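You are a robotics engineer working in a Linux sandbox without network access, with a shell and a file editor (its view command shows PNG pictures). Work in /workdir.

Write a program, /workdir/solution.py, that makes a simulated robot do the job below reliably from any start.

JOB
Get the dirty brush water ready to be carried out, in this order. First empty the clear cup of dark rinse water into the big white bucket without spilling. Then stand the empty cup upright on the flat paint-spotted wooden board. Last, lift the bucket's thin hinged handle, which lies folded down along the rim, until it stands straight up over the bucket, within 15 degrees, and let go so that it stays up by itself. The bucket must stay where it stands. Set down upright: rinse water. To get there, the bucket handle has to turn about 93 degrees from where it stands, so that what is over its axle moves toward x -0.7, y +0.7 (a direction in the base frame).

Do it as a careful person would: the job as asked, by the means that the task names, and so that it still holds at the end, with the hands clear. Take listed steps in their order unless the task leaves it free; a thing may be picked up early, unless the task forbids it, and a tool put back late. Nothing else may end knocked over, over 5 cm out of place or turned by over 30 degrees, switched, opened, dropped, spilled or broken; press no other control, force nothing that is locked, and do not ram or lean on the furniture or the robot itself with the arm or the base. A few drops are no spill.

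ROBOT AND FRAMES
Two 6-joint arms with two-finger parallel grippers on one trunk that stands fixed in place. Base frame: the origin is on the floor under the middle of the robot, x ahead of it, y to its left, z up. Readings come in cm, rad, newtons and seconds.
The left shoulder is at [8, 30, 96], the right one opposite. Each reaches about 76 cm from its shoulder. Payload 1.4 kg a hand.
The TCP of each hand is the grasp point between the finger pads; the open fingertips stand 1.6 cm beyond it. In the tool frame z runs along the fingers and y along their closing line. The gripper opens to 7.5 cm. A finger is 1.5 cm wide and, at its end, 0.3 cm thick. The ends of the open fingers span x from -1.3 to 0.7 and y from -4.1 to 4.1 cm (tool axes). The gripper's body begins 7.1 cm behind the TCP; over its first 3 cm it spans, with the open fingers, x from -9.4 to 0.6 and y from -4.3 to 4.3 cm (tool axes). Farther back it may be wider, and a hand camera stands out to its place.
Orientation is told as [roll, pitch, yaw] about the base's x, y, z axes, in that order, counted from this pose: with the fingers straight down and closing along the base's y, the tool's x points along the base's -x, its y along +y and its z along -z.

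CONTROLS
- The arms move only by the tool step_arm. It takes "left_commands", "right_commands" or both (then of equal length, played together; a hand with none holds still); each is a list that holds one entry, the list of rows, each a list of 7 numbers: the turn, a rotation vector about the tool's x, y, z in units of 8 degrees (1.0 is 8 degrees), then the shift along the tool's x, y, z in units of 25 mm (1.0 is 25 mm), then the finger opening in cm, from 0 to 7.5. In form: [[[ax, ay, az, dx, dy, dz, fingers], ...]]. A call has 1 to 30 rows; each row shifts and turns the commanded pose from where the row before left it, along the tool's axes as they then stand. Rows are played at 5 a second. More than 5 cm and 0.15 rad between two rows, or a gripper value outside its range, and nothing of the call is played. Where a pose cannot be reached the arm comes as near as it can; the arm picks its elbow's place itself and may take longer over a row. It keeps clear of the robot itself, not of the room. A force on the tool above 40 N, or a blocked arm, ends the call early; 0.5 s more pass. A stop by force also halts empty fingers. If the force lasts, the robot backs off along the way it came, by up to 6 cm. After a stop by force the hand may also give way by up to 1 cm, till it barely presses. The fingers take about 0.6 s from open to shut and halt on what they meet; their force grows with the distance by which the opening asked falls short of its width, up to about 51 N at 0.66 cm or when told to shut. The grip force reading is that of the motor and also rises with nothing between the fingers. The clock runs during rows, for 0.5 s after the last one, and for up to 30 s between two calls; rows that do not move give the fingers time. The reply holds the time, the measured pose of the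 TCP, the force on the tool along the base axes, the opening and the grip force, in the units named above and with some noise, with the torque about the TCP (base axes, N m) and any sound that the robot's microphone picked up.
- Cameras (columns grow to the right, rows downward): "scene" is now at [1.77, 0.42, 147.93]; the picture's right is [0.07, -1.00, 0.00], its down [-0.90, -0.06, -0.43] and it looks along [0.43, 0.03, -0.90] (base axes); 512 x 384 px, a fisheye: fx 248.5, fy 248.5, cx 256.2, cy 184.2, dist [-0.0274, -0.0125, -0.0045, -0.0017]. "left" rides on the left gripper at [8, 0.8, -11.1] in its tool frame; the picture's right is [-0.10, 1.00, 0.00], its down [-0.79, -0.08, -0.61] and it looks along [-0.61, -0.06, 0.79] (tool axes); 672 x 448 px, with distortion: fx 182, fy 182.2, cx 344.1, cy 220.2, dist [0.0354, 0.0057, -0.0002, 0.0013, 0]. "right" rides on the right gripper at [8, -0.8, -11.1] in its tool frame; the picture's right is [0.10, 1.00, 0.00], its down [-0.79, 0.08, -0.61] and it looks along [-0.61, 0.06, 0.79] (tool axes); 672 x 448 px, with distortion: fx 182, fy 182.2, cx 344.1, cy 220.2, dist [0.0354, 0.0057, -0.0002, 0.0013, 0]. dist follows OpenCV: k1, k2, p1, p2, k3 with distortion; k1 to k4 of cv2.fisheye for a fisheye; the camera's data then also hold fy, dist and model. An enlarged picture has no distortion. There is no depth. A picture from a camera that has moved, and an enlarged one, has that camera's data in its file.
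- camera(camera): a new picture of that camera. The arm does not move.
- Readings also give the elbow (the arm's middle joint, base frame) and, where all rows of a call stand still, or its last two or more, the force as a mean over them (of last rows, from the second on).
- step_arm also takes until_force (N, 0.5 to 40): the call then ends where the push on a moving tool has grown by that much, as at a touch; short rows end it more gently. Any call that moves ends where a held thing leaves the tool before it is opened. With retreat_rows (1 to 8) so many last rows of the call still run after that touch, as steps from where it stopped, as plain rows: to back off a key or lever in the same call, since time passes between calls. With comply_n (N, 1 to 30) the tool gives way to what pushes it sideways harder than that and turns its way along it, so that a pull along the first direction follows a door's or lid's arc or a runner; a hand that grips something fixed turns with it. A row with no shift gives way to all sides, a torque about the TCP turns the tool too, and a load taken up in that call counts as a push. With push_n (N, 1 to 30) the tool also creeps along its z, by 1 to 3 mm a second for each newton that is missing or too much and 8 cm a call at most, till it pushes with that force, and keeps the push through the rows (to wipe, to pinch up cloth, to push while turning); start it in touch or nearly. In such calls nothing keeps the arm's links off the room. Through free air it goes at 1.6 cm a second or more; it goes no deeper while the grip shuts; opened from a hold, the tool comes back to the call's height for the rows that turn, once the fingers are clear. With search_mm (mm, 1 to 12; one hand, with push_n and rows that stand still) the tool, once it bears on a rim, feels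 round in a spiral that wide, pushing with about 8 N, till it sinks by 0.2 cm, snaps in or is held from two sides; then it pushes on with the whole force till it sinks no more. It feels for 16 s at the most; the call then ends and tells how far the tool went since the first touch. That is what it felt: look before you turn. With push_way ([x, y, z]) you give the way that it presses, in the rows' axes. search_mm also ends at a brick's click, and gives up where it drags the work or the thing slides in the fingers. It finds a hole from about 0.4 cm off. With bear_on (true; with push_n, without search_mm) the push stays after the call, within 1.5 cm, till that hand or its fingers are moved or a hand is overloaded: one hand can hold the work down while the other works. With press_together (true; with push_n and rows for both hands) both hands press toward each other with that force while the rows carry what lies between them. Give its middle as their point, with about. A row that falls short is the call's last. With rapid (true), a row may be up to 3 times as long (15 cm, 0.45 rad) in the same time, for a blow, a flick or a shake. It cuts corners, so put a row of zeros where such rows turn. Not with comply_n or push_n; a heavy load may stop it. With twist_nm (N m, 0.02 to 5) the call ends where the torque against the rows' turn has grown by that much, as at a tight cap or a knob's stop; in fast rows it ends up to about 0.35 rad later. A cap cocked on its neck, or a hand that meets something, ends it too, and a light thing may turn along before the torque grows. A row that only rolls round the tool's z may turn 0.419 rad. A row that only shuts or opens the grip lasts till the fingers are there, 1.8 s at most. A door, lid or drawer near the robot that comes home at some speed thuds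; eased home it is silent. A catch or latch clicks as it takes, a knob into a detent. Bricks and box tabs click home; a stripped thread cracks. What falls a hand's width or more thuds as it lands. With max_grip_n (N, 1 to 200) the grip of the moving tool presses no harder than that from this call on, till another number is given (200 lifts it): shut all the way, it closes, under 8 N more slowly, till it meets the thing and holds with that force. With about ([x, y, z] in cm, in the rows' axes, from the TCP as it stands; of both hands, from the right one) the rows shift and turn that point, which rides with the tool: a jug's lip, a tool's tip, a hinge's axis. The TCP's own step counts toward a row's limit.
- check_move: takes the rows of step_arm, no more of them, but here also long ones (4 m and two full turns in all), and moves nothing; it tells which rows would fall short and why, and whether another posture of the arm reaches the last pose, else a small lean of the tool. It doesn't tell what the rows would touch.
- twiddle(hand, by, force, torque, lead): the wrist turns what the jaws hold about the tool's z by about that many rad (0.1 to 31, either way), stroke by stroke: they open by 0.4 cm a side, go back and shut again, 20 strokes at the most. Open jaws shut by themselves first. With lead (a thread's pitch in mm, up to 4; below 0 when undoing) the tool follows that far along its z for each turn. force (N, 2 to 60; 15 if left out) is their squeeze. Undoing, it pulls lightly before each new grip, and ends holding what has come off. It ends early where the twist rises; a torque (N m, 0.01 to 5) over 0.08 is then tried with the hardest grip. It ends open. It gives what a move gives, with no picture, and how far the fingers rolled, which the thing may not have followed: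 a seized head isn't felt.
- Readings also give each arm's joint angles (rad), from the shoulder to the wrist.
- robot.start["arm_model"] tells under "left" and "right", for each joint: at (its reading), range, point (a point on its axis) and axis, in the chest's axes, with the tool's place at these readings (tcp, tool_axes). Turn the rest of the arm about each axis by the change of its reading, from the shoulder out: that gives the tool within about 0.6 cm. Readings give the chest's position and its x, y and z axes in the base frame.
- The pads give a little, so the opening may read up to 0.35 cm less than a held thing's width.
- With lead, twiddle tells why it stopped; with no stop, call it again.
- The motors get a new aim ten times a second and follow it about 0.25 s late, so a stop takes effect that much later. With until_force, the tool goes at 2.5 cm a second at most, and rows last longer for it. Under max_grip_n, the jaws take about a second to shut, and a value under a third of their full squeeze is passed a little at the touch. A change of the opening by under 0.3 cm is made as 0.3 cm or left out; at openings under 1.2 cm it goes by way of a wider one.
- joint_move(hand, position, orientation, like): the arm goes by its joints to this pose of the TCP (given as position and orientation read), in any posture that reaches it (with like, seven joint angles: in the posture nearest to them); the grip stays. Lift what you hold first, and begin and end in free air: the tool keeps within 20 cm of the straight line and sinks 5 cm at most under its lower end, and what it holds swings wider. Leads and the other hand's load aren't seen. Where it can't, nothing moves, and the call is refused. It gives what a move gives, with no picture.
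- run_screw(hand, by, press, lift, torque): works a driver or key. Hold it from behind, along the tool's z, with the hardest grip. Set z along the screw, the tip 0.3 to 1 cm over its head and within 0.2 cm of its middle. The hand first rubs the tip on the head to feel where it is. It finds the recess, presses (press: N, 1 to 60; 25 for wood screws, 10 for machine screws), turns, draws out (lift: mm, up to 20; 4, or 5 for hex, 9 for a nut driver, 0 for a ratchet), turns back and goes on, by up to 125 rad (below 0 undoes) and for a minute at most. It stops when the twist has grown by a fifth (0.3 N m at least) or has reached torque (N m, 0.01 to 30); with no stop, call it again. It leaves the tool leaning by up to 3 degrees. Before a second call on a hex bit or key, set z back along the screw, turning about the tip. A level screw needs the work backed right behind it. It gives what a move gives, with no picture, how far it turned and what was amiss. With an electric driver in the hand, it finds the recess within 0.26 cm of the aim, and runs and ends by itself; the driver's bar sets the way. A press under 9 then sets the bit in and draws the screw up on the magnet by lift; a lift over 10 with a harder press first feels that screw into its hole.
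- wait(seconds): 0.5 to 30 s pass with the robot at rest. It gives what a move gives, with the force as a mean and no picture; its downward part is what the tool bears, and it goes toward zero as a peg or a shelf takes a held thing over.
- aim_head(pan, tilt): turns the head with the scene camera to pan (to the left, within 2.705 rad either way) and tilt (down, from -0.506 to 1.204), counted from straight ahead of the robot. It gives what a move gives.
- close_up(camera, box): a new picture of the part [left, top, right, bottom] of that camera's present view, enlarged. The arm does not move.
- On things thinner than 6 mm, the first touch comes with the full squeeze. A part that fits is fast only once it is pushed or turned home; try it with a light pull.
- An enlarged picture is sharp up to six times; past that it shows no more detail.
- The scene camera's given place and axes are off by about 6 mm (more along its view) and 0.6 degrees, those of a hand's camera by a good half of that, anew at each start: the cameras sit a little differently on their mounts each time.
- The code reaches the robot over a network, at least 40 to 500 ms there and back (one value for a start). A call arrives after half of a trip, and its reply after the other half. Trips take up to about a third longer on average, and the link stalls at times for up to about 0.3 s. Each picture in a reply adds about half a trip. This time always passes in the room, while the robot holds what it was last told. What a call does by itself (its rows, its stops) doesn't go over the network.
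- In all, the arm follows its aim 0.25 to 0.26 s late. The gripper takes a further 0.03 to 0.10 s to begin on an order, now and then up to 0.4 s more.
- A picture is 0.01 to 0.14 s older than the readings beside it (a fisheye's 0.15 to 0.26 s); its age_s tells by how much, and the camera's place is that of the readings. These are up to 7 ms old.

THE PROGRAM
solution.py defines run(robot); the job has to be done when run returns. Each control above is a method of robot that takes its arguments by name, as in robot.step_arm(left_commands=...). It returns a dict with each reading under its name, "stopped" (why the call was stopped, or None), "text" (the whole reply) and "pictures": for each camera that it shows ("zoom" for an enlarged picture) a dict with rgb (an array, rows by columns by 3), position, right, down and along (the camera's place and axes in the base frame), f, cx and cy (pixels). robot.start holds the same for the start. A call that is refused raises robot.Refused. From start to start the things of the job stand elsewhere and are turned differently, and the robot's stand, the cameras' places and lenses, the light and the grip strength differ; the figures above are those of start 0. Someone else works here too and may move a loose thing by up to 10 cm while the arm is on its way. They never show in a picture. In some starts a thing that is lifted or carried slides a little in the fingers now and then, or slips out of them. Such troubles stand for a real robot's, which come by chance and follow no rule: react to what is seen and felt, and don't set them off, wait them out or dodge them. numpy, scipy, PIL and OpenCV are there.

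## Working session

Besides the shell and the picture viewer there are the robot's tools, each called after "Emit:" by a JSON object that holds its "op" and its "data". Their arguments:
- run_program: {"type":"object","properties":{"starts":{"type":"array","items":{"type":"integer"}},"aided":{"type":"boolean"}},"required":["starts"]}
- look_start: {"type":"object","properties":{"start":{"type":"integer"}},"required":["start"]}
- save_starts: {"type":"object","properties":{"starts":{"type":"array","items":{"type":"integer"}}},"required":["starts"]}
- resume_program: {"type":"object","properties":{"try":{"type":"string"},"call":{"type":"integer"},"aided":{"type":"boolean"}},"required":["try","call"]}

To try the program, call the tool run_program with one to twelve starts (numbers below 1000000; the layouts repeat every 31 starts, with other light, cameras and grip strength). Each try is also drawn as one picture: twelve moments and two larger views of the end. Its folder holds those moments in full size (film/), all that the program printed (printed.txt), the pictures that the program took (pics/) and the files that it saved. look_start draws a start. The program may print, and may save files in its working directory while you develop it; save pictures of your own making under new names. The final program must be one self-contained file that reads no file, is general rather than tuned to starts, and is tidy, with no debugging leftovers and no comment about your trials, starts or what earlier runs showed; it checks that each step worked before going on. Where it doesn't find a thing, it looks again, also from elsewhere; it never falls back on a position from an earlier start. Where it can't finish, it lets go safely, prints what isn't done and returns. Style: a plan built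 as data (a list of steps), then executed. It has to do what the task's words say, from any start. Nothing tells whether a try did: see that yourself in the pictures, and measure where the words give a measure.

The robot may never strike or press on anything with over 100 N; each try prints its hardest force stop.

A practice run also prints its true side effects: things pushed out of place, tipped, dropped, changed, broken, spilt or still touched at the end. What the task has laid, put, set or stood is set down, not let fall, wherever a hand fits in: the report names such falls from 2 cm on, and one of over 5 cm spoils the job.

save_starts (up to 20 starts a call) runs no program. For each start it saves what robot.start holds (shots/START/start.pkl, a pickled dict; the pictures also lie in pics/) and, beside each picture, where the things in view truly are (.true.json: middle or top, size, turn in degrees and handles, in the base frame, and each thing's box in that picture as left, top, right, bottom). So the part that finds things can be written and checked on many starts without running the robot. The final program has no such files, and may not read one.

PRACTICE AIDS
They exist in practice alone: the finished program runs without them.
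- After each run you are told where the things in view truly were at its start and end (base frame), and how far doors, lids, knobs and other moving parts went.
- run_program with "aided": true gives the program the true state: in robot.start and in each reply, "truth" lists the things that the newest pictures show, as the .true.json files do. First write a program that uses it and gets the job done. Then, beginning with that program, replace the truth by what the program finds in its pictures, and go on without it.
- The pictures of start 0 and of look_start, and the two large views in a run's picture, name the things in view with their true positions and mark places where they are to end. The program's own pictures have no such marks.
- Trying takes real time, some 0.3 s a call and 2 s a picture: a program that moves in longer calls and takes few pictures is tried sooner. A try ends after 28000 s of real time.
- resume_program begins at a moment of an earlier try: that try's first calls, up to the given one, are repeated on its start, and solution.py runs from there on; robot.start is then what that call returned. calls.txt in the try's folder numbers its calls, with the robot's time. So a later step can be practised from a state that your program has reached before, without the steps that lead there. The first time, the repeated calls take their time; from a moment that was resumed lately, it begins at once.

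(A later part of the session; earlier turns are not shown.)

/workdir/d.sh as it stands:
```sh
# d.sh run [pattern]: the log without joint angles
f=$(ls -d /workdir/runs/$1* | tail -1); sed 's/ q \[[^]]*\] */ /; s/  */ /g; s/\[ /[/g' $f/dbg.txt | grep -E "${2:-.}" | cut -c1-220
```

```bash
cd /workdir; for s in 0 8 17; do echo "-- $s"; grep -E -B1 'TEXT|relay' runs/014_start$s/dbg.txt | sed 's/  */ /g; s/right hand out of reach, approached as far as the arm can//' | cut -c1-200 | grep -v '^--'| head -8; done; sh d.sh 014_start13 | grep -vE '\] [rl] [0-9]+ p|mount' | cut -c1-140 | tail -62 | head -56
```

```text
-- 0
[37 47s] == pass_cup right
[37 47s] relay [-12. 15. 0.] 1.7
[38 49s] r 17 p [44.07, 10.66, 111.37] F [2.3, 2.2, -0.2] g 6.55 6.7 q [0.98 0.84 0.33 1.15 2.27 0.47] 
[38 49s] TEXT : row 6 (row 6: the arm can't take that pose from this posture; short by 1.1 cm and 0.0 rad)
[38 49s] == pass_cup right
[38 49s] relay [-12. 15. 0.] 1.7
[39 50s] r 12 p [43.9, 10.86, 111.44] F [-1.6, -2.5, -1.4] g 6.55 6.4 q [0.99 0.84 0.32 1.15 2.27 0.47] 
[39 50s] TEXT : row 1 (row 1: the arm can't take that pose from this posture; short by 1.7 cm and 0.017 rad)
-- 8
[37 50s] == pass_cup right
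[37 50s] relay [-12. -17. 0.] 3.19
[38 54s] r 16 p [30.98, -15.75, 89.41] F [0.9, 1.1, 3.3] g 6.76 4.6 q [ 0.76 -0.45 2.88 -0.29 2.09 0.37] 
[38 54s] TEXT : row 16 (row 16: the arm would meet the robot's body; short by 2.9 cm and 0.0 rad)
[38 54s] == pass_cup right
[38 54s] relay [-12. -17. 0.] 3.19
[39 56s] r 6 p [30.97, -15.81, 89.38] F [-1.7, 0.1, 2.6] g 6.76 5.3 q [ 0.76 -0.45 2.88 -0.29 2.09 0.37] 
[39 56s] TEXT : row 1 (row 1: the arm would meet the robot's body; short by 1.3 cm and 0.0 rad)
-- 17
[37 50s] == pass_cup right
[37 50s] relay [-12. 16. 0.] 2.34
[46 66s] r 18 p [28.59, -28.8, 99.24] F [1.6, 3.6, 2.7] g 7.48 0.0 q [ 0.29 -0.97 2.6 0.53 1.98 0.31] 
[46 66s] TEXT : row 14 (row 14: the arm would meet the robot's body; short by 3.2 cm and 0.052 rad)
[47 67s] r 6 p [28.59, -28.79, 99.2] F [1.2, 1.1, 1.3] g 7.48 0.0 q [ 0.29 -0.97 2.6 0.53 1.98 0.31] 
[47 67s] TEXT : row 1 (row 1: the arm would meet the robot's body; short by 1.7 cm and 0.0 rad)
[7 10s] see_bucket [60.38 -7.39 76. ] 0.7 T:bucket c=[60.0, -8.0, 89.2] t=0 y=45.0
[8 10s] see_board [56.38 18.36 76.6 ] 0.92 T:board c=[56.0, 18.0, 76.3] t=0 y=0.0
[8 10s] == <lambda> right
[9 10s] == take_cup right
[10 10s] see_cup [65.14 -33.53 76. ] 0.5 T:cup c=[64.7, -34.3, 81.0] t=0 y=91.0
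[11 10s] see_cup [65.17 -33.58 76. ] 0.5 T:cup c=[64.7, -34.3, 81.0] t=0 y=91.0
[12 10s] see_cup [60.38 0.36 76. ] 0.17 T:cup c=[64.7, -34.3, 81.0] t=0 y=91.0
[13 10s] see_cup [60.38 0.4 76. ] 0.16 T:cup c=[64.7, -34.3, 81.0] t=0 y=91.0
[14 10s] see_cup [51.81 15.31 76. ] 0.19 T:cup c=[64.7, -34.3, 81.0] t=0 y=91.0
[15 10s] see_cup [51.8 15.31 76. ] 0.15 T:cup c=[64.7, -34.3, 81.0] t=0 y=91.0
[17 18s] offsets right [0.05 -0.02 -0.02 -0.5 0.16 -2.17]
[20 18s] see_cup [65.15 -34.26 75.81] 0.49 T:cup c=[64.7, -34.3, 81.0] t=0 y=91.0
[20 18s] agree [0.02 0.68 0.19] [0.7 -0.2 -0.17 -0.16 0.5 -1.92]
[21 18s] see_cup [65.2 -33.76 75.92] 0.49 T:cup c=[64.7, -34.3, 81.0] t=0 y=91.0
[26 25s] see_cup [65.06 -34.02 76.11] 0.4 T:cup c=[64.7, -34.3, 81.0] t=0 y=91.0
[29 28s] see_cup [65.66 -33.96 76. ] 0.33 T:cup c=[64.7, -34.3, 81.0] t=0 y=91.0
[32 34s] == pour right
[35 41s] see_cup [53.46 -10.69 107.45] 0.26 T:cup c=[53.5, -10.9, 112.2] t=3 y=92.0
[35 41s] held [0.02 -0.04 0.34] 6.45 [52.77 -10.56 112.1 ]
[40 57s] see_cup [54.66 -10.55 106.58] 0.23 T:cup c=[53.8, -10.9, 111.5] t=4 y=91.0
[40 57s] held [1.06 -0.03 0.04] 6.42 [53.02 -10.54 111.55]
[40 57s] == take_cup right
[40 57s] == pass_cup right
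[40 57s] relay [-12. 15. 0.] 1.48
[43 63s] see_cup [47.99 6.82 79.52] 0.18 T:cup c=[49.1, 7.2, 83.6] t=6 y=100.0
[43 63s] held [-0.41 -0.51 0.74] 6.18 [47.8 7.25 83.78]
[47 66s] see_cup [48.03 7.01 77.18] 0.2 T:cup c=[49.2, 7.3, 81.2] t=6 y=100.0
[47 66s] held [-0.38 -0.48 0.71] 6.18 [47.82 7.42 81.47]
[47 66s] == withdraw right
[50 76s] == take_cup left
[51 76s] see_cup [63.82 -44.14 76. ] 0.21 T:cup c=[48.7, 7.2, 81.0] t=0 y=100.0
[52 76s] see_cup [63.36 -44.39 76. ] 0.21 T:cup c=[48.7, 7.2, 81.0] t=0 y=100.0
[53 76s] see_cup [49.26 7.73 76. ] 0.42 T:cup c=[48.7, 7.2, 81.0] t=0 y=100.0
[54 76s] see_cup [49.2 7.71 76. ] 0.43 T:cup c=[48.7, 7.2, 81.0] t=0 y=100.0
[55 76s] see_cup [49.2 7.69 76. ] 0.42 T:cup c=[48.7, 7.2, 81.0] t=0 y=100.0
[56 76s] see_cup [49.21 7.71 76. ] 0.43 T:cup c=[48.7, 7.2, 81.0] t=0 y=100.0
[58 81s] offsets left [0.05 -0.07 -0.07 -1.47 0.78 -3.49]
[61 81s] see_cup [49.7 7.37 75.82] 0.26 T:cup c=[48.7, 7.2, 81.0] t=0 y=100.0
[61 81s] agree [-0.5 0.34 0.18] [0.01 -0.8 0.07 -0.77 0.8 -3.52]
[62 81s] see_cup [49.44 7.57 75.89] 0.27 T:cup c=[48.7, 7.2, 81.0] t=0 y=100.0
[64 86s] see_cup [49.48 7.56 76.14] 0.22 T:cup c=[48.7, 7.2, 81.0] t=0 y=100.0
[67 90s] see_cup [49.4 7.84 76.29] 0.25 T:cup c=[48.7, 7.2, 81.0] t=0 y=100.0
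[71 96s] == put_on_board left
[72 96s] see_board [58.13 19.61 76.6 ] 0.02 T:board c=[56.0, 18.0, 76.3] t=0 y=0.0
[76 99s] see_board [58.63 19.11 76.6 ] 0.01 T:board c=[56.0, 18.0, 76.3] t=0 y=0.0
[80 103s] see_board [59.88 19.36 76.6 ] 0.03 T:board c=[56.0, 18.0, 76.3] t=0 y=0.0
[84 107s] see_board [58.13 19.61 76.6 ] 0.03 T:board c=[56.0, 18.0, 76.3] t=0 y=0.0
[84 107s] FAILED the board is not to be seen
[84 107s] == take_cup left
[84 107s] == put_on_board left
[85 107s] see_board [58.13 19.61 76.6 ] 0.03 T:board c=[56.0, 18.0, 76.3] t=0 y=0.0
[89 111s] see_board [58.63 19.36 76.6 ] 0.01 T:board c=[56.0, 18.0, 76.3] t=0 y=0.0
[93 115s] see_board [59.88 19.36 76.6 ] 0.03 T:board c=[56.0, 18.0, 76.3] t=0 y=0.0
[97 118s] see_board [58.13 19.61 76.6 ] 0.03 T:board c=[56.0, 18.0, 76.3] t=0 y=0.0
[97 118s] FAILED the board is not to be seen
[97 118s] == take_cup left
```

```bash
cd /workdir && ls && ls runs | tail -5 && wc -l src/* && cat b.sh d.sh && cat src/10_head.py src/20_pictures.py
```

```text
__pycache__
an1.py
an2.py
an3.py
an4.py
an5.py
b.sh
d.sh
devlib.py
e1.py
kin.py
mont.py
off.py
ov.py
pics
runs
shots
solution.py
src
start0
sv.py
t1.py
t2.py
t3.py
t4.py
t5.py
v
vis.py
013_start8
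014_start0
014_start13
014_start17
014_start8
   73 src/10_head.py
  145 src/20_pictures.py
   94 src/30_things.py
   42 src/35_table.py
  182 src/40_arm.py
  329 src/50_job.py
   58 src/dev.py
    8 src/exp.py
  931 total
cd /workdir; cat src/[1-9][0-9]_*.py src/dev.py > solution.py; python3 -m py_compile solution.py
# d.sh run [pattern]: the log without joint angles
f=$(ls -d /workdir/runs/$1* | tail -1); sed 's/ q \[[^]]*\] */ /; s/  */ /g; s/\[ /[/g' $f/dbg.txt | grep -E "${2:-.}" | cut -c1-220
"""Empty the rinse cup into the bucket, stand it on the board and raise the bucket's handle.

Lengths are in cm and places in the base frame. The head camera finds the things; the hand
cameras, calibrated on the room's straight edges and on the fingers, guide the last centimetres.
"""
import cv2
import numpy as np
from scipy.spatial.transform import Rotation

TABLE = 76.0
CUP_HEIGHT, CUP_FOOT, CUP_RIM = 10.0, 2.65, 3.83
BUCKET_TOP, BUCKET_FOOT, BUCKET_NECK, BUCKET_RIM = 102.5, 10.25, 13.25, 13.85
BOARD_SIZE, BOARD_TOP = (11.0, 14.0), 76.6
AXLE_HEIGHT, AXLE_HEADING, WIRE_RADIUS, FOLDED = 100.5, 45.0, 14.45, -3.0
BEAD, WIRE = 0.6, 0.2

X, Y, Z = np.eye(3)
FINGERS_DOWN = np.diag([-1.0, 1.0, -1.0])
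FINGER_CORNER = np.array([0.65, 0.0, 1.55])


class Failed(Exception):
    """A step of the job could not be done."""


# ---------------------------------------------------------------- geometry

def turn(vector):
    return Rotation.from_rotvec(vector).as_matrix()


def turn_about(axis, degrees):
    return turn(axis * np.radians(degrees))


def turn_of(matrix):
    return Rotation.from_matrix(matrix).as_rotvec()


def size(v):
    return np.linalg.norm(v, axis=-1)


def unit(v):
    return v / size(v)[..., None]


def toward(degrees):
    a = np.radians(degrees)
    return np.stack([np.cos(a), np.sin(a), 0 * a], -1)


def heading_of(v):
    return np.degrees(np.arctan2(v[1], v[0]))


def at_height(point, z):
    return np.array([point[0], point[1], z])


def hand_axes(heading, lean, roll=0.0):
    """Tool axes with the fingers leaning from straight down toward the heading, then rolled."""
    return turn_about(Z, heading) @ turn_about(Y, -lean) @ FINGERS_DOWN @ turn_about(Z, roll)


def arc(middle, radius, first=0.0, last=360.0, count=48):
    return middle + radius * toward(np.linspace(first, last, count + 1))


def lattice(*sides):
    return np.stack(np.meshgrid(*sides, indexing="ij"), -1).reshape(-1, len(sides))


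# ---------------------------------------------------------------- pictures

class View:
    """A picture with its camera: maps between pixels and places."""

    def __init__(self, picture):
        self.rgb = np.ascontiguousarray(picture["rgb"], np.uint8)
        self.place = np.array(picture["position"], float)
        self.axes = np.column_stack([picture["right"], picture["down"], picture["along"]]).astype(float)
        self.focal = np.array([picture["f"], picture.get("fy", picture["f"])], float)
        self.centre = np.array([picture["cx"], picture["cy"]], float)
        self.fisheye = picture.get("model") == "fisheye"
        self.dist = np.array(picture["dist"], float) if "dist" in picture else None

    def pixels(self, points):
        local = (np.asarray(points, float) - self.place) @ self.axes
        k = self.dist
        if self.fisheye:
            r = size(local[..., :2])[..., None] + 1e-9
            t = np.arctan2(r, local[..., 2:])
            flat = local[..., :2] / r * t * np.polyval([*k[::-1], 1], t * t)
        else:
            flat = local[..., :2] / np.maximum(local[..., 2:], 1e-3)
            if k is not None:
                r2 = np.sum(flat ** 2, -1, keepdims=True)
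                skew = np.array([k[3], k[2]])
                flat = flat * (np.polyval([k[4], k[1], k[0], 1], r2) + 2 * (flat @ skew)[..., None]) + r2 * skew
        return flat * self.focal + self.centre

    def rays(self, pixels):
        flat = (np.asarray(pixels, float).reshape(-1, 2) - self.centre) / self.focal
        if self.fisheye:
            flat = cv2.fisheye.undistortPoints(flat[:, None], np.eye(3), self.dist)[:, 0]
        elif self.dist is not None:
            flat = cv2.undistortPointsIter(flat[:, None], np.eye(3), self.dist, None, None,
                                           (cv2.TERM_CRITERIA_COUNT, 30, 0))[:, 0]
        return unit(np.column_stack([flat, np.ones(len(flat))]) @ self.axes.T)

    def box(self, point, radius):
        """The part of the picture that holds a ball of this radius."""
        ring = toward(np.arange(0, 360, 30)) @ sight_axes(self, point, self.axes[:, 1]).T
        seen, limit = self.pixels(point + radius * ring), np.array(self.rgb.shape[1::-1])
        low = np.clip(seen.min(0), 0, limit - 40)
        return [int(v) for v in (*low, *np.clip(seen.max(0), low + 40, limit))]


def sample(image, pixels):
    """The image's values at these pixels; zero outside of it."""
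    flat = np.clip(pixels.reshape(-1, pixels.shape[-2], 2), -9, 9999).astype(np.float32)
    return cv2.remap(image, flat, None, cv2.INTER_LINEAR).reshape(pixels.shape[:-1] + image.shape[2:])


def smoothed(view, blur):
    return cv2.GaussianBlur(np.log(view.rgb.astype(np.float32) + 25), (0, 0), blur)


def edge_field(view):
    """Each pixel's edge direction as a doubled angle, scaled from 0 to 1 by the edge's strength."""
    image = smoothed(view, 1.0)
    doubled = (((cv2.Scharr(image, -1, 1, 0) + 1j * cv2.Scharr(image, -1, 0, 1)) / 32) ** 2).mean(-1)
    strength = np.sqrt(np.abs(doubled)) + 1e-6
    doubled /= strength * (strength + 0.04)
    return np.dstack([doubled.real, doubled.imag]).astype(np.float32)


def line_field(view, blur, sign=1):
    """Like edge_field, for thin light lines (dark ones with sign -1)."""
    image = smoothed(view, blur).mean(-1) * -sign * blur ** 2 / 4
    xx, xy, yy = (cv2.Sobel(image, -1, 2 - n, n) for n in range(3))
    doubled = xx - yy + 2j * xy
    strength = np.clip(np.minimum(np.abs(doubled), xx + yy), 0, None)
    doubled *= strength / (strength + 0.04) / (np.abs(doubled) + 1e-6)
    return np.dstack([doubled.real, doubled.imag]).astype(np.float32)


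class Outline:
    """Curves that should lie along a field's edges or lines, held as short pieces."""

    def __init__(self, view, field, curves):
        self.view, self.field = view, field
        self.points = np.vstack([(c[1:] + c[:-1]) / 2 for c in curves])
        way = np.vstack([np.diff(view.pixels(c), axis=0) for c in curves])
        across = np.degrees(np.arctan2(way[:, 0], -way[:, 1]))
        self.normal, self.doubled = toward(across)[:, :2], toward(2 * across)[:, :2]

    def support(self, shifts=np.zeros((1, 3)), blur=None):
        """For each shift, how many pieces' worth of the curves the field bears out."""
        field = cv2.GaussianBlur(self.field, (0, 0), blur) if blur else self.field
        return np.concatenate([np.sum(sample(field, self.view.pixels(self.points + part[:, None])) * self.doubled, (1, 2))
                               for part in np.array_split(shifts, 1 + len(shifts) // 4000)])

    def pixels_per_cm(self, axes):
        moved = self.view.pixels(self.points + 0.1 * axes.T[:, None]) - self.view.pixels(self.points)
        return 10 * np.percentile(np.abs(np.sum(moved * self.normal, -1)), 80, axis=1)


def match(outlines, reach, axes=np.eye(3)):
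    """Shifts the outlines, by up to reach along the axes, onto the picture. Gives the shift and its fit."""
    reach = np.array(reach, float)
    counts = np.ceil(reach * np.max([o.pixels_per_cm(axes) for o in outlines], 0) / 3).astype(int)
    shifts = lattice(*[np.linspace(-r, r, 2 * n + 1) for r, n in zip(reach, counts)])
    shifts = shifts[np.argsort(sum(o.support(shifts @ axes.T, 1.2) for o in outlines))[-60:]]
    step = reach / np.maximum(counts, 1)
    for keep in (20, 8, 3, 1):
        step = step / 2
        shifts = np.unique((shifts[:, None] + lattice(*[(-1, 0, 1)] * 3) * step).reshape(-1, 3).round(5), axis=0)
        support = sum(o.support(shifts @ axes.T) for o in outlines)
        shifts = shifts[np.argsort(support)[-keep:]]
    return axes @ shifts[0], support.max() / sum(len(o.points) for o in outlines)


def sight_axes(view, point, up=Z):
    """Axes across, up and along the line of sight to the point."""
    along = unit(point - view.place)
    across = unit(np.cross(up, along))
    return np.column_stack([across, np.cross(along, across), along])


def square_up(view, room, span):
    """The turn that lines the picture's straight edges up with the room's axes, and its firmness."""
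    grey = (255 * (cv2.cvtColor(view.rgb, cv2.COLOR_RGB2GRAY) / 255) ** 0.6).astype(np.uint8)
    ends = cv2.createLineSegmentDetector().detect(grey)[0]
    ends = np.zeros((0, 2, 2)) if ends is None else ends.reshape(-1, 2, 2)
    length = size(ends[:, 0] - ends[:, 1])
    ends, length = ends[length > 12], length[length > 12]
    if len(ends) < 20:
        return np.zeros(3), np.zeros((3, 3))
    a, b = view.rays(ends[:, 0]), view.rays(ends[:, 1])
    normal, middle, weight = unit(np.cross(a, b)), unit(a + b), np.minimum(length, 80)

    def slants(turns):
        ways = np.swapaxes(turn(turns), -1, -2) @ room
        return (normal @ ways) / np.sqrt(np.maximum(1 - (middle @ ways) ** 2, 0.02))

    tries = np.radians(lattice(*[np.arange(-s, s + 0.1, 2.0) for s in span]))
    best = tries[np.argmax(np.exp(-(np.abs(slants(tries)).min(-1) / 0.035) ** 2) @ weight)]
    for width in (0.04, 0.03, 0.02, 0.015, 0.012, 0.012, 0.012):
        slant = slants(best + np.vstack([np.zeros(3), 1e-4 * np.eye(3)]))
        slant = slant[:, np.arange(len(weight)), np.abs(slant[0]).argmin(-1)]
        slope = (slant[1:] - slant[0]) / 1e-4
        pull = slope * weight * np.exp(-(slant[0] / (width + 0.2 / length)) ** 2)
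        best = best - np.linalg.solve(pull @ slope.T + np.eye(3), pull @ slant[0])
    return best, pull @ slope.T
```

```bash
cd /workdir && cat src/30_things.py src/35_table.py
```

```text
# ---------------------------------------------------------------- the things in a picture

def finger_outline(opening):
    """The fingers' edges in tool axes, as the hand's camera sees them."""
    edges = [([0.65, 0.07, 1.55], [0.65, 0.19, 1.55], 4), ([0.4, 0.01, 1.6], [-0.6, 0.05, 1.6], 7),
             ([-1.3, 0.04, 1.0], [-3.85, 0.19, -2.0], 13), ([0.7, 0.27, 1.2], [0.7, 0.78, -1.5], 15)]
    return [(np.linspace(*edge) + opening / 2 * Y) * [1, side, 1] for edge in edges for side in (1, -1)]


def flank(view, foot, low, high, side, count):
    """One side of the outline of a cone between two (radius, height) pairs; side 1 is the viewer's right."""
    radius, height = np.linspace(low, high, count + 1).T
    eye = view.place - foot
    taper = (high[0] - low[0]) / (high[1] - low[1])
    spread = np.degrees(np.arccos(np.clip((radius + taper * (eye[2] - height)) / size(eye[:2]), -1, 1)))
    return foot + height[:, None] * Z + radius[:, None] * toward(heading_of(eye) + side * spread)


def near_arc(view, middle, radius, half, count):
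    facing = heading_of(view.place - middle)
    return arc(middle, radius, facing - half, facing + half, count)


def see_bucket(view, foot, reach):
    """The bucket's foot near the given one, and the fit."""
    field, height = edge_field(view), BUCKET_TOP - TABLE
    for r in (reach, 2.0):
        curves = [arc(foot + (height - 0.4) * Z, BUCKET_RIM), near_arc(view, foot + 0.3 * Z, BUCKET_FOOT, 65, 16)]
        curves += [flank(view, foot, (BUCKET_FOOT, 1), (BUCKET_NECK, height - 1), side, 8) for side in (1, -1)]
        shift, fit = match([Outline(view, field, curves)], (r, r, 0))
        foot = foot + shift
    return foot, fit


def swing(angle):
    """The turn that raises the handle from level by this angle."""
    return turn_about(toward(AXLE_HEADING), -angle)


def wire(foot, angle, first, last, count):
    """A part of the raised handle, given by the headings that it spans when level."""
    return foot + (AXLE_HEIGHT - TABLE) * Z + arc(0, WIRE_RADIUS, first, last, count) @ swing(angle).T


def tube(view, curve, radius):
    """The two sides of the outline of a round rod along the curve."""
    across = unit(np.cross(np.gradient(curve, axis=0), curve - view.place))
    return [curve + radius * across, curve - radius * across]


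def see_rim(view, foot, out, up):
    """The bucket's foot, up to so far out and up from the given one, as seen from beside its rim; and the fit."""
    field = edge_field(view)
    for reach in ((out, 0, up), (0.3, 0, 0.3)):
        eye = view.place - foot
        edge = heading_of(eye) + np.degrees(np.arccos(BUCKET_RIM / size(eye[:2])))
        bead = foot + (BUCKET_TOP - TABLE - BEAD) * Z
        handle = wire(foot, FOLDED, edge - 36, edge - 2, 20)
        round_end = arc(0, 1, -50, 50, 10) @ np.array([toward(edge), Z, Z])
        curves = tube(view, handle, WIRE) + tube(view, arc(bead, BUCKET_RIM - BEAD, edge - 36, edge - 6, 14), BEAD)
        curves += [handle[-1] + WIRE * round_end, bead + (BUCKET_RIM - BEAD) * toward(edge) + BEAD * round_end,
                   flank(view, foot, (12.16, 15.2), (12.84, 20.7), 1, 30)]
        shift, fit = match([Outline(view, field, curves)], reach, turn_about(Z, edge))
        foot = foot + shift
    return foot, fit


def see_handle(view, foot):
    """The handle's angle over level, found by its wire and its black sleeve, and the fit."""
    edges, dark = edge_field(view), line_field(view, 0.6 * view.focal[0] / size(foot - view.place), -1)
    thin = line_field(view, 1.2) + line_field(view, 1.2, -1)
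    middle, shifts, fits = AXLE_HEADING - 90, lattice(*[(-0.3, 0, 0.3)] * 3), {}
    for angle in range(int(FOLDED), 180, 2):
        sleeve = wire(foot, angle, middle - 16, middle + 16, 12)
        ends = [wire(foot, angle, middle + 22 * side, middle + 75 * side, 16) for side in (1, -1)]
        outlines = [Outline(view, edges, tube(view, sleeve, 0.9)), Outline(view, dark, [sleeve]), Outline(view, thin, ends)]
        fits[angle] = sum(o.support(shifts) for o in outlines).max() / sum(len(o.points) for o in outlines)
    return max(fits.items(), key=lambda item: item[1])


def see_cup(view, foot, reach, axes=np.eye(3)):
    """The upright cup's foot near the given one, found by its light rings and its sides, and the fit."""
    edges = edge_field(view)
    lines = line_field(view, np.clip(0.09 * view.focal[0] / size(foot - view.place), 1.0, 2.0))
    for r in (reach, np.minimum(reach, 0.3)):
        rings = [arc(foot + (CUP_HEIGHT - 0.1) * Z, CUP_RIM), near_arc(view, foot + 8.7 * Z, 3.62, 60, 8),
                 near_arc(view, foot + 0.05 * Z, CUP_FOOT, 80, 12)]
        sides = [flank(view, foot, (2.79, 1.4), (3.58, 8.5), side, 12) for side in (1, -1)]
        sides += [near_arc(view, foot + z * Z, radius, 70, 10) for radius, z in ((CUP_FOOT, 0), (2.74, 1.3))]
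        shift, fit = match([Outline(view, lines, rings), Outline(view, edges, sides)], r, axes)
        foot = foot + shift
    return foot, fit


class TableMap:
    """The table round the bucket as if seen from straight above: where it shows bare mat, and where wood."""

    STEP = 0.25

    def __init__(self, view, bucket, height):
        xs, ys = np.arange(-26, 26, self.STEP), np.arange(-50, 50, self.STEP)
        self.places = (lattice(xs, ys, [0]) + at_height(bucket, height)).reshape(len(xs), len(ys), 3)
        image = np.log(cv2.GaussianBlur(view.rgb.astype(np.float32), (0, 0), 1.5) + 5)
        colour, distance = sample(image, view.pixels(self.places)), size(self.places - bucket)
        seen = colour.min(-1) > 1
        colour -= np.median(colour[seen & (distance > 20) & (xs > -12)[:, None]], 0)
        light, warmth = colour.mean(-1), colour[..., 0] - colour[..., 2]
        white = np.median(warmth[distance < 8])
        self.wood = seen & (light > 0.4) & (warmth > white + 0.1)
        self.blue = seen & (light < 0.4) & (warmth < 0.4 * white)
        self.bare = seen & (light < 0.5) & (np.abs(warmth) < 0.22)


def see_board(view, bucket):
    """The middle of the board's top, found as a wooden oblong on the blue mat, and the share of it that shows."""
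    table = TableMap(view, bucket, BOARD_TOP)
    wood, side = table.wood.astype(np.float32), np.arange(-11, 11.01, table.STEP)
    best = -np.inf
    for heading in range(0, 180, 5):
        beyond = np.max(np.abs(lattice(side, side) @ turn_about(Z, heading)[:2, :2]) - np.array(BOARD_SIZE) / 2, -1)
        inside, around = (part.reshape(len(side), -1) / part.sum() for part in (beyond < 0, np.abs(beyond - 1) < 1))
        score = cv2.filter2D(wood - table.blue, -1, inside - around)
        if score.max() > best:
            best, cell = score.max(), np.unravel_index(score.argmax(), score.shape)
            found = table.places[cell], cv2.filter2D(wood, -1, inside - around)[cell]
    return found


def see_free_mat(view, bucket):
    """Places on the table, each with the distance up to which the mat round it is bare."""
    table = TableMap(view, bucket, TABLE)
    bare = cv2.morphologyEx(table.bare.astype(np.uint8), cv2.MORPH_CLOSE, np.ones((3, 3)))
    room = cv2.distanceTransform(bare, cv2.DIST_L2, 5) * table.STEP
    return table.places[::4, ::4].reshape(-1, 3), room[::4, ::4].ravel()
```

```bash
cd /workdir && cat src/40_arm.py src/dev.py off.py
```

```text
# ---------------------------------------------------------------- the robot

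class Link:
    """Calls the robot and keeps its newest readings."""

    def __init__(self, robot):
        self.robot, self.readings = robot, dict(robot.start)

    def __call__(self, control, **arguments):
        reply = getattr(self.robot, control)(**arguments)
        self.readings.update(reply)
        return reply

    def view(self, camera, box=None):
        if box is None:
            return View(self("camera", camera=camera)["pictures"][camera])
        return View(self("close_up", camera=camera, box=box)["pictures"]["zoom"])


class Head:
    """The scene camera, aimed at the table and levelled on the room's straight edges."""

    def __init__(self, link):
        self.link, self.correction, self.room = link, np.eye(3), np.eye(3)
        self.aim(0.0, 0.85)
        error = square_up(self.whole, self.room, (2, 2, 44))[0]
        if abs(error[2]) > np.radians(2.5):
            self.room = turn(-error[2] * Z)
        self.correction = self.room @ turn(error)

    def aim(self, pan, tilt):
        self.link("aim_head", pan=pan, tilt=tilt)
        self.link("wait", seconds=0.5)
        self.whole = self.link.view("scene")

    def look(self, point, radius):
        view = self.link.view("scene", self.whole.box(point, radius))
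        view.axes = self.correction @ view.axes
        return view


class Arm:
    """One arm, moved by its true pose: the readings corrected by the joints' offsets."""

    JOINTS = [0, 1, 3, 4, 5, 6]

    def __init__(self, link, side, room):
        self.link, self.side, self.room = link, side, room
        self.outward = 1 if side == "left" else -1
        model, chest = link.readings["arm_model"][side], np.array(link.readings["chest position"])
        axes = np.array(link.readings["chest axes"])
        self.zero, self.range = np.array(model["at"])[self.JOINTS], np.array(model["range"])[self.JOINTS]
        self.points = np.array(model["point"])[self.JOINTS] @ axes + chest
        self.hinges = unit(np.array(model["axis"])[self.JOINTS] @ axes)
        self.tool = np.array(model["tcp"]) @ axes + chest, turn(turn_of((np.array(model["tool_axes"]) @ axes).T))
        self.offsets, self.evidence = np.zeros(6), np.zeros(6)
        self.firmness = np.diag([300.0, 300, 300, 15, 15, 15])
        self.mount, self.lens = np.zeros(3), None
        self.opening = 7.5

    def read(self, name):
        return np.array(self.link.readings[f"{self.side}_{name}"], float)

    def joints(self):
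        return self.read("joint angles")[self.JOINTS] + self.offsets

    def chain(self, joints):
        """The tool's place and axes, and each joint's point and axis."""
        axes, shift, points, hinges = np.eye(3), np.zeros(3), [], []
        for point, hinge, bend in zip(self.points, self.hinges, turn(self.hinges * (joints - self.zero)[:, None])):
            points.append(axes @ point + shift)
            hinges.append(axes @ hinge)
            shift, axes = shift + axes @ (point - bend @ point), axes @ bend
        return axes @ self.tool[0] + shift, axes @ self.tool[1], np.array(points), np.array(hinges)

    def solve(self, place, axes, joints):
        """The joint angles nearest to this pose, and whether they reach it."""
        for _ in range(40):
            now, now_axes, points, hinges = self.chain(joints)
            miss = np.r_[place - now, 20 * turn_of(axes @ now_axes.T)]
            if size(miss) < 0.01:
                break
            rate = np.hstack([np.cross(hinges, now - points), 20 * hinges])
            change = np.linalg.solve(rate @ rate.T + 0.5 * np.eye(6), rate @ miss)
            joints = np.clip(joints + change / max(1, np.abs(change).max() / 0.3), *(self.range.T + self.offsets))
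            joints[2] = max(joints[2], 0.3)
        return joints, size(miss) < 0.1

    def reaches(self, place, axes):
        """Whether the pose can be reached with room left in every joint and toward the trunk."""
        bearing = np.radians(heading_of(place - self.points[0]))
        joints, reached = self.solve(place, axes, np.array([bearing, 0.4, 2.2, -0.6, np.pi / 2, 0]))
        return reached and np.abs(joints[:, None] - self.range).min() > 0.1 and joints[0] * self.outward > -1.2 and joints[2] > 0.5

    def as_read(self):
        return self.read("position"), Rotation.from_euler("xyz", self.read("orientation")).as_matrix() @ FINGERS_DOWN

    def carried(self, pose, joints, to_joints):
        """Where a pose that rides on the tool gets to when the joints change."""
        (a, a_axes), (b, b_axes) = self.chain(joints)[:2], self.chain(to_joints)[:2]
        return b + b_axes @ a_axes.T @ (pose[0] - a), b_axes @ a_axes.T @ pose[1]

    def pose(self):
        return self.carried(self.as_read(), self.joints() - self.offsets, self.joints())

    def play(self, rows, **options):
        for first in range(0, len(rows), 30):
            part = [[float(v) for v in row] for row in rows[first:first + 30]]
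            reply = self.link("step_arm", **{f"{self.side}_commands": [part]}, **options)
            if reply["stopped"] or "out of reach" in reply["text"]:
                raise Failed(f"the {self.side} arm stopped: {reply['stopped'] or 'out of reach'}")

    def move(self, poses, speed=15.0, spin=35.0):
        """Goes through the poses in straight lines, at so many cm and degrees a second."""
        rows, joints, (place, axes), last = [], self.joints(), self.pose(), self.as_read()
        for goal, goal_axes in poses:
            bend = turn_of(axes.T @ goal_axes)
            count = max(1, int(np.ceil(5 * max(size(goal - place) / speed, np.degrees(size(bend)) / spin))))
            for share in np.arange(1, count + 1) / count:
                step = place + share * (goal - place), axes @ turn(share * bend)
                joints = self.solve(*step, joints)[0]
                step = self.carried(step, joints, joints - self.offsets)
                rows.append([*np.degrees(turn_of(last[1].T @ step[1])) / 8, *(step[0] - last[0]) @ last[1] / 2.5,
                             self.opening])
                last = step
            place, axes = goal, goal_axes
        self.play(rows)

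    def settle(self, place, axes, way, within=0.12, speed=7.0):
        """Goes to the pose and takes up what the soft joints leave, most exactly along the way given."""
        self.move([(place, axes)], speed)
        for _ in range(5):
            now, now_axes = self.pose()
            miss = place - now
            if abs(miss @ way) < within and size(miss) < 0.4:
                break
            self.move([(now + 0.8 * miss, now_axes)], speed)

    def grip(self, opening, **options):
        self.opening = opening
        self.play([[0, 0, 0, 0, 0, 0, opening]] * 2, **options)

    def in_tool(self, box=None):
        """A new picture, with its camera given in tool axes."""
        view, (place, axes) = self.link.view(self.side, box), self.as_read()
        view.place, view.axes = (view.place - place) @ axes + self.mount, axes.T @ view.axes
        return view

    def in_room(self, view):
        place, axes = self.pose()
        view.place, view.axes = place + axes @ view.place, axes @ view.axes
        return view

    def learn(self, rates, error, firmness):
        """Updates the joints' offsets from an error that changes with each joint at these rates."""
        self.firmness = self.firmness + rates @ firmness @ rates.T
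        self.evidence = self.evidence + rates @ firmness @ (error + self.offsets @ rates)
        self.offsets = np.linalg.solve(self.firmness, self.evidence)

    def level(self):
        """Learns from the straight edges in the hand camera's picture."""
        span = (2, 2, 2) if self.evidence.any() else (10, 10, 10)
        self.learn(self.chain(self.joints())[3], *square_up(self.in_room(self.in_tool()), self.room, span))

    def agree(self, seen, place):
        """Learns from a thing of known place that the hand camera has seen."""
        points, hinges = self.chain(self.joints())[2:]
        self.learn(np.cross(hinges, seen - points), place - seen, 0.6 * np.eye(3))

    def look(self, point, radius, fingers=None):
        """A close-up round the point. With fingers, the camera's place is trimmed on them by up to that much."""
        self.lens = self.lens or self.in_tool()
        place, axes = self.pose()
        view = self.in_tool(self.lens.box((point - place) @ axes, radius))
        if fingers:
            outline = Outline(view, edge_field(view), finger_outline(self.read("opening")))
            shift, fit = match([outline], fingers, sight_axes(view, FINGER_CORNER, X))
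            if fit > 0.4:
                self.mount, view.place = self.mount - shift, view.place - shift
        return self.in_room(view)




# ---- development hooks
import pickle as _pk, copy as _cp, time as _tm
np.set_printoptions(precision=2, suppress=True, linewidth=220)
_S = dict(n=0, log=[], truth={}, seen=[], link=None)
_out = open('dbg.txt', 'w'); _txt = open('texts.txt', 'w')
def dbg(*a):
    print(f"[{_S['n']} {_S['link'].readings['clock'] if _S['link'] else 0:.0f}s]", *[round(float(x), 2) if isinstance(x, (float, np.floating)) else x for x in a], file=_out, flush=True)
_call = Link.__call__
def _logged(self, control, **k):
    _S['link'] = self
    r = _call(self, control, **k); _S['n'] += 1
    for t in r.get('truth', []) or []: _S['truth'][t['name']] = t
    if control == 'step_arm':
        h = 'left' if 'left_commands' in k else 'right'
        dbg('   ', h[0], len(k[h + '_commands'][0]), 'p', r[h + '_position'], 'F', r[h + '_ft_force'], 'g', r[h + '_opening'], r[h + '_finger_force'], 'q', np.array(r[h + '_joint angles'])[Arm.JOINTS], r['stopped'] or '')
    print(_S['n'], control, {a: b for a, b in r.items() if a not in ('pictures', 'truth')}, k, file=_txt, flush=True)
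    if control in ('step_arm', 'wait'):
        for line in r['text'].split('\n'):
            if not line.startswith(('clock', 'left_', 'right_', 'chest', 'head pan', 'left joints', 'right joints')): dbg('TEXT', line[:300])
    return r
Link.__call__ = _logged
def _wrap(name):
    f = globals()[name]
    def g(view, *a, **k):
        r = f(view, *a, **k)
        _S['seen'].append((_S['n'], name, dict(view.__dict__), a, k, r, _cp.deepcopy(_S['truth'])))
        if name != 'see_free_mat': dbg(name, *(r if isinstance(r, tuple) else [r]), T(dict(see_cup='rinse water cup', see_board='drying board', see_handle='bucket handle').get(name, 'bucket')))
        return r
    globals()[name] = g
for _n in [n for n in list(globals()) if n.startswith('see_')]: _wrap(_n)
_level = Arm.level
def _lv(self):
    _level(self); dbg('offsets', self.side, np.degrees(self.offsets))
Arm.level = _lv
_agree = Arm.agree
def _ag(self, a, b):
    _agree(self, a, b); dbg('agree', b - a, np.degrees(self.offsets))
Arm.agree = _ag
_look = Arm.look
def _lk(self, *a, **k):
    m = self.mount; v = _look(self, *a, **k)
    if len(a) > 2 or 'fingers' in k: dbg('mount', self.mount, '' if m is not self.mount else 'UNCHANGED')
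    return v
Arm.look = _lk
def T(name):
    t = _S['truth'].get(name, {}); return 'T:' + name.split()[-1] + ' ' + ' '.join(f'{k[0]}={t[k]}' for k in (('now',) if 'now' in t else ('centre', 'tilt', 'yaw')) if k in t)
_run = run
def run(robot):
    try: _run(robot)
    except Exception as e:
        import traceback; dbg('CRASH', traceback.format_exc()); print('CRASH', repr(e)[:150])
    finally: _pk.dump(_S['seen'], open('seen.pkl', 'wb'))
def TC(): return T('rinse water cup')
def held(arm):
    place, axes = arm.pose(); f = place + axes @ hand_axes(0, LEAN).T @ [GRIP_BACK, 0, -GRIP_HEIGHT]
    v = arm.look(place - Z, 9); v.tool = (place, axes); r = see_cup(v, f, (.6, .3, .6)); dbg('held', r[0] - f, arm.read('opening'), place)
import glob,pickle,json,numpy as np
np.set_printoptions(precision=2,suppress=True,linewidth=220)
for f in sorted(glob.glob('/workdir/src/[1-9][0-9]_*.py')): exec(open(f).read())
class R: pass
def arms(s=0):
    r=R(); r.start=pickle.load(open(f'/workdir/shots/{s}/start.pkl','rb')); l=Link(r)
    return Arm(l,'left',np.eye(3)),Arm(l,'right',np.eye(3))
def truth(s): return {t['name']:t for f in glob.glob(f'/workdir/shots/{s}/pics/*.true.json') for t in json.load(open(f))['things']}
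```

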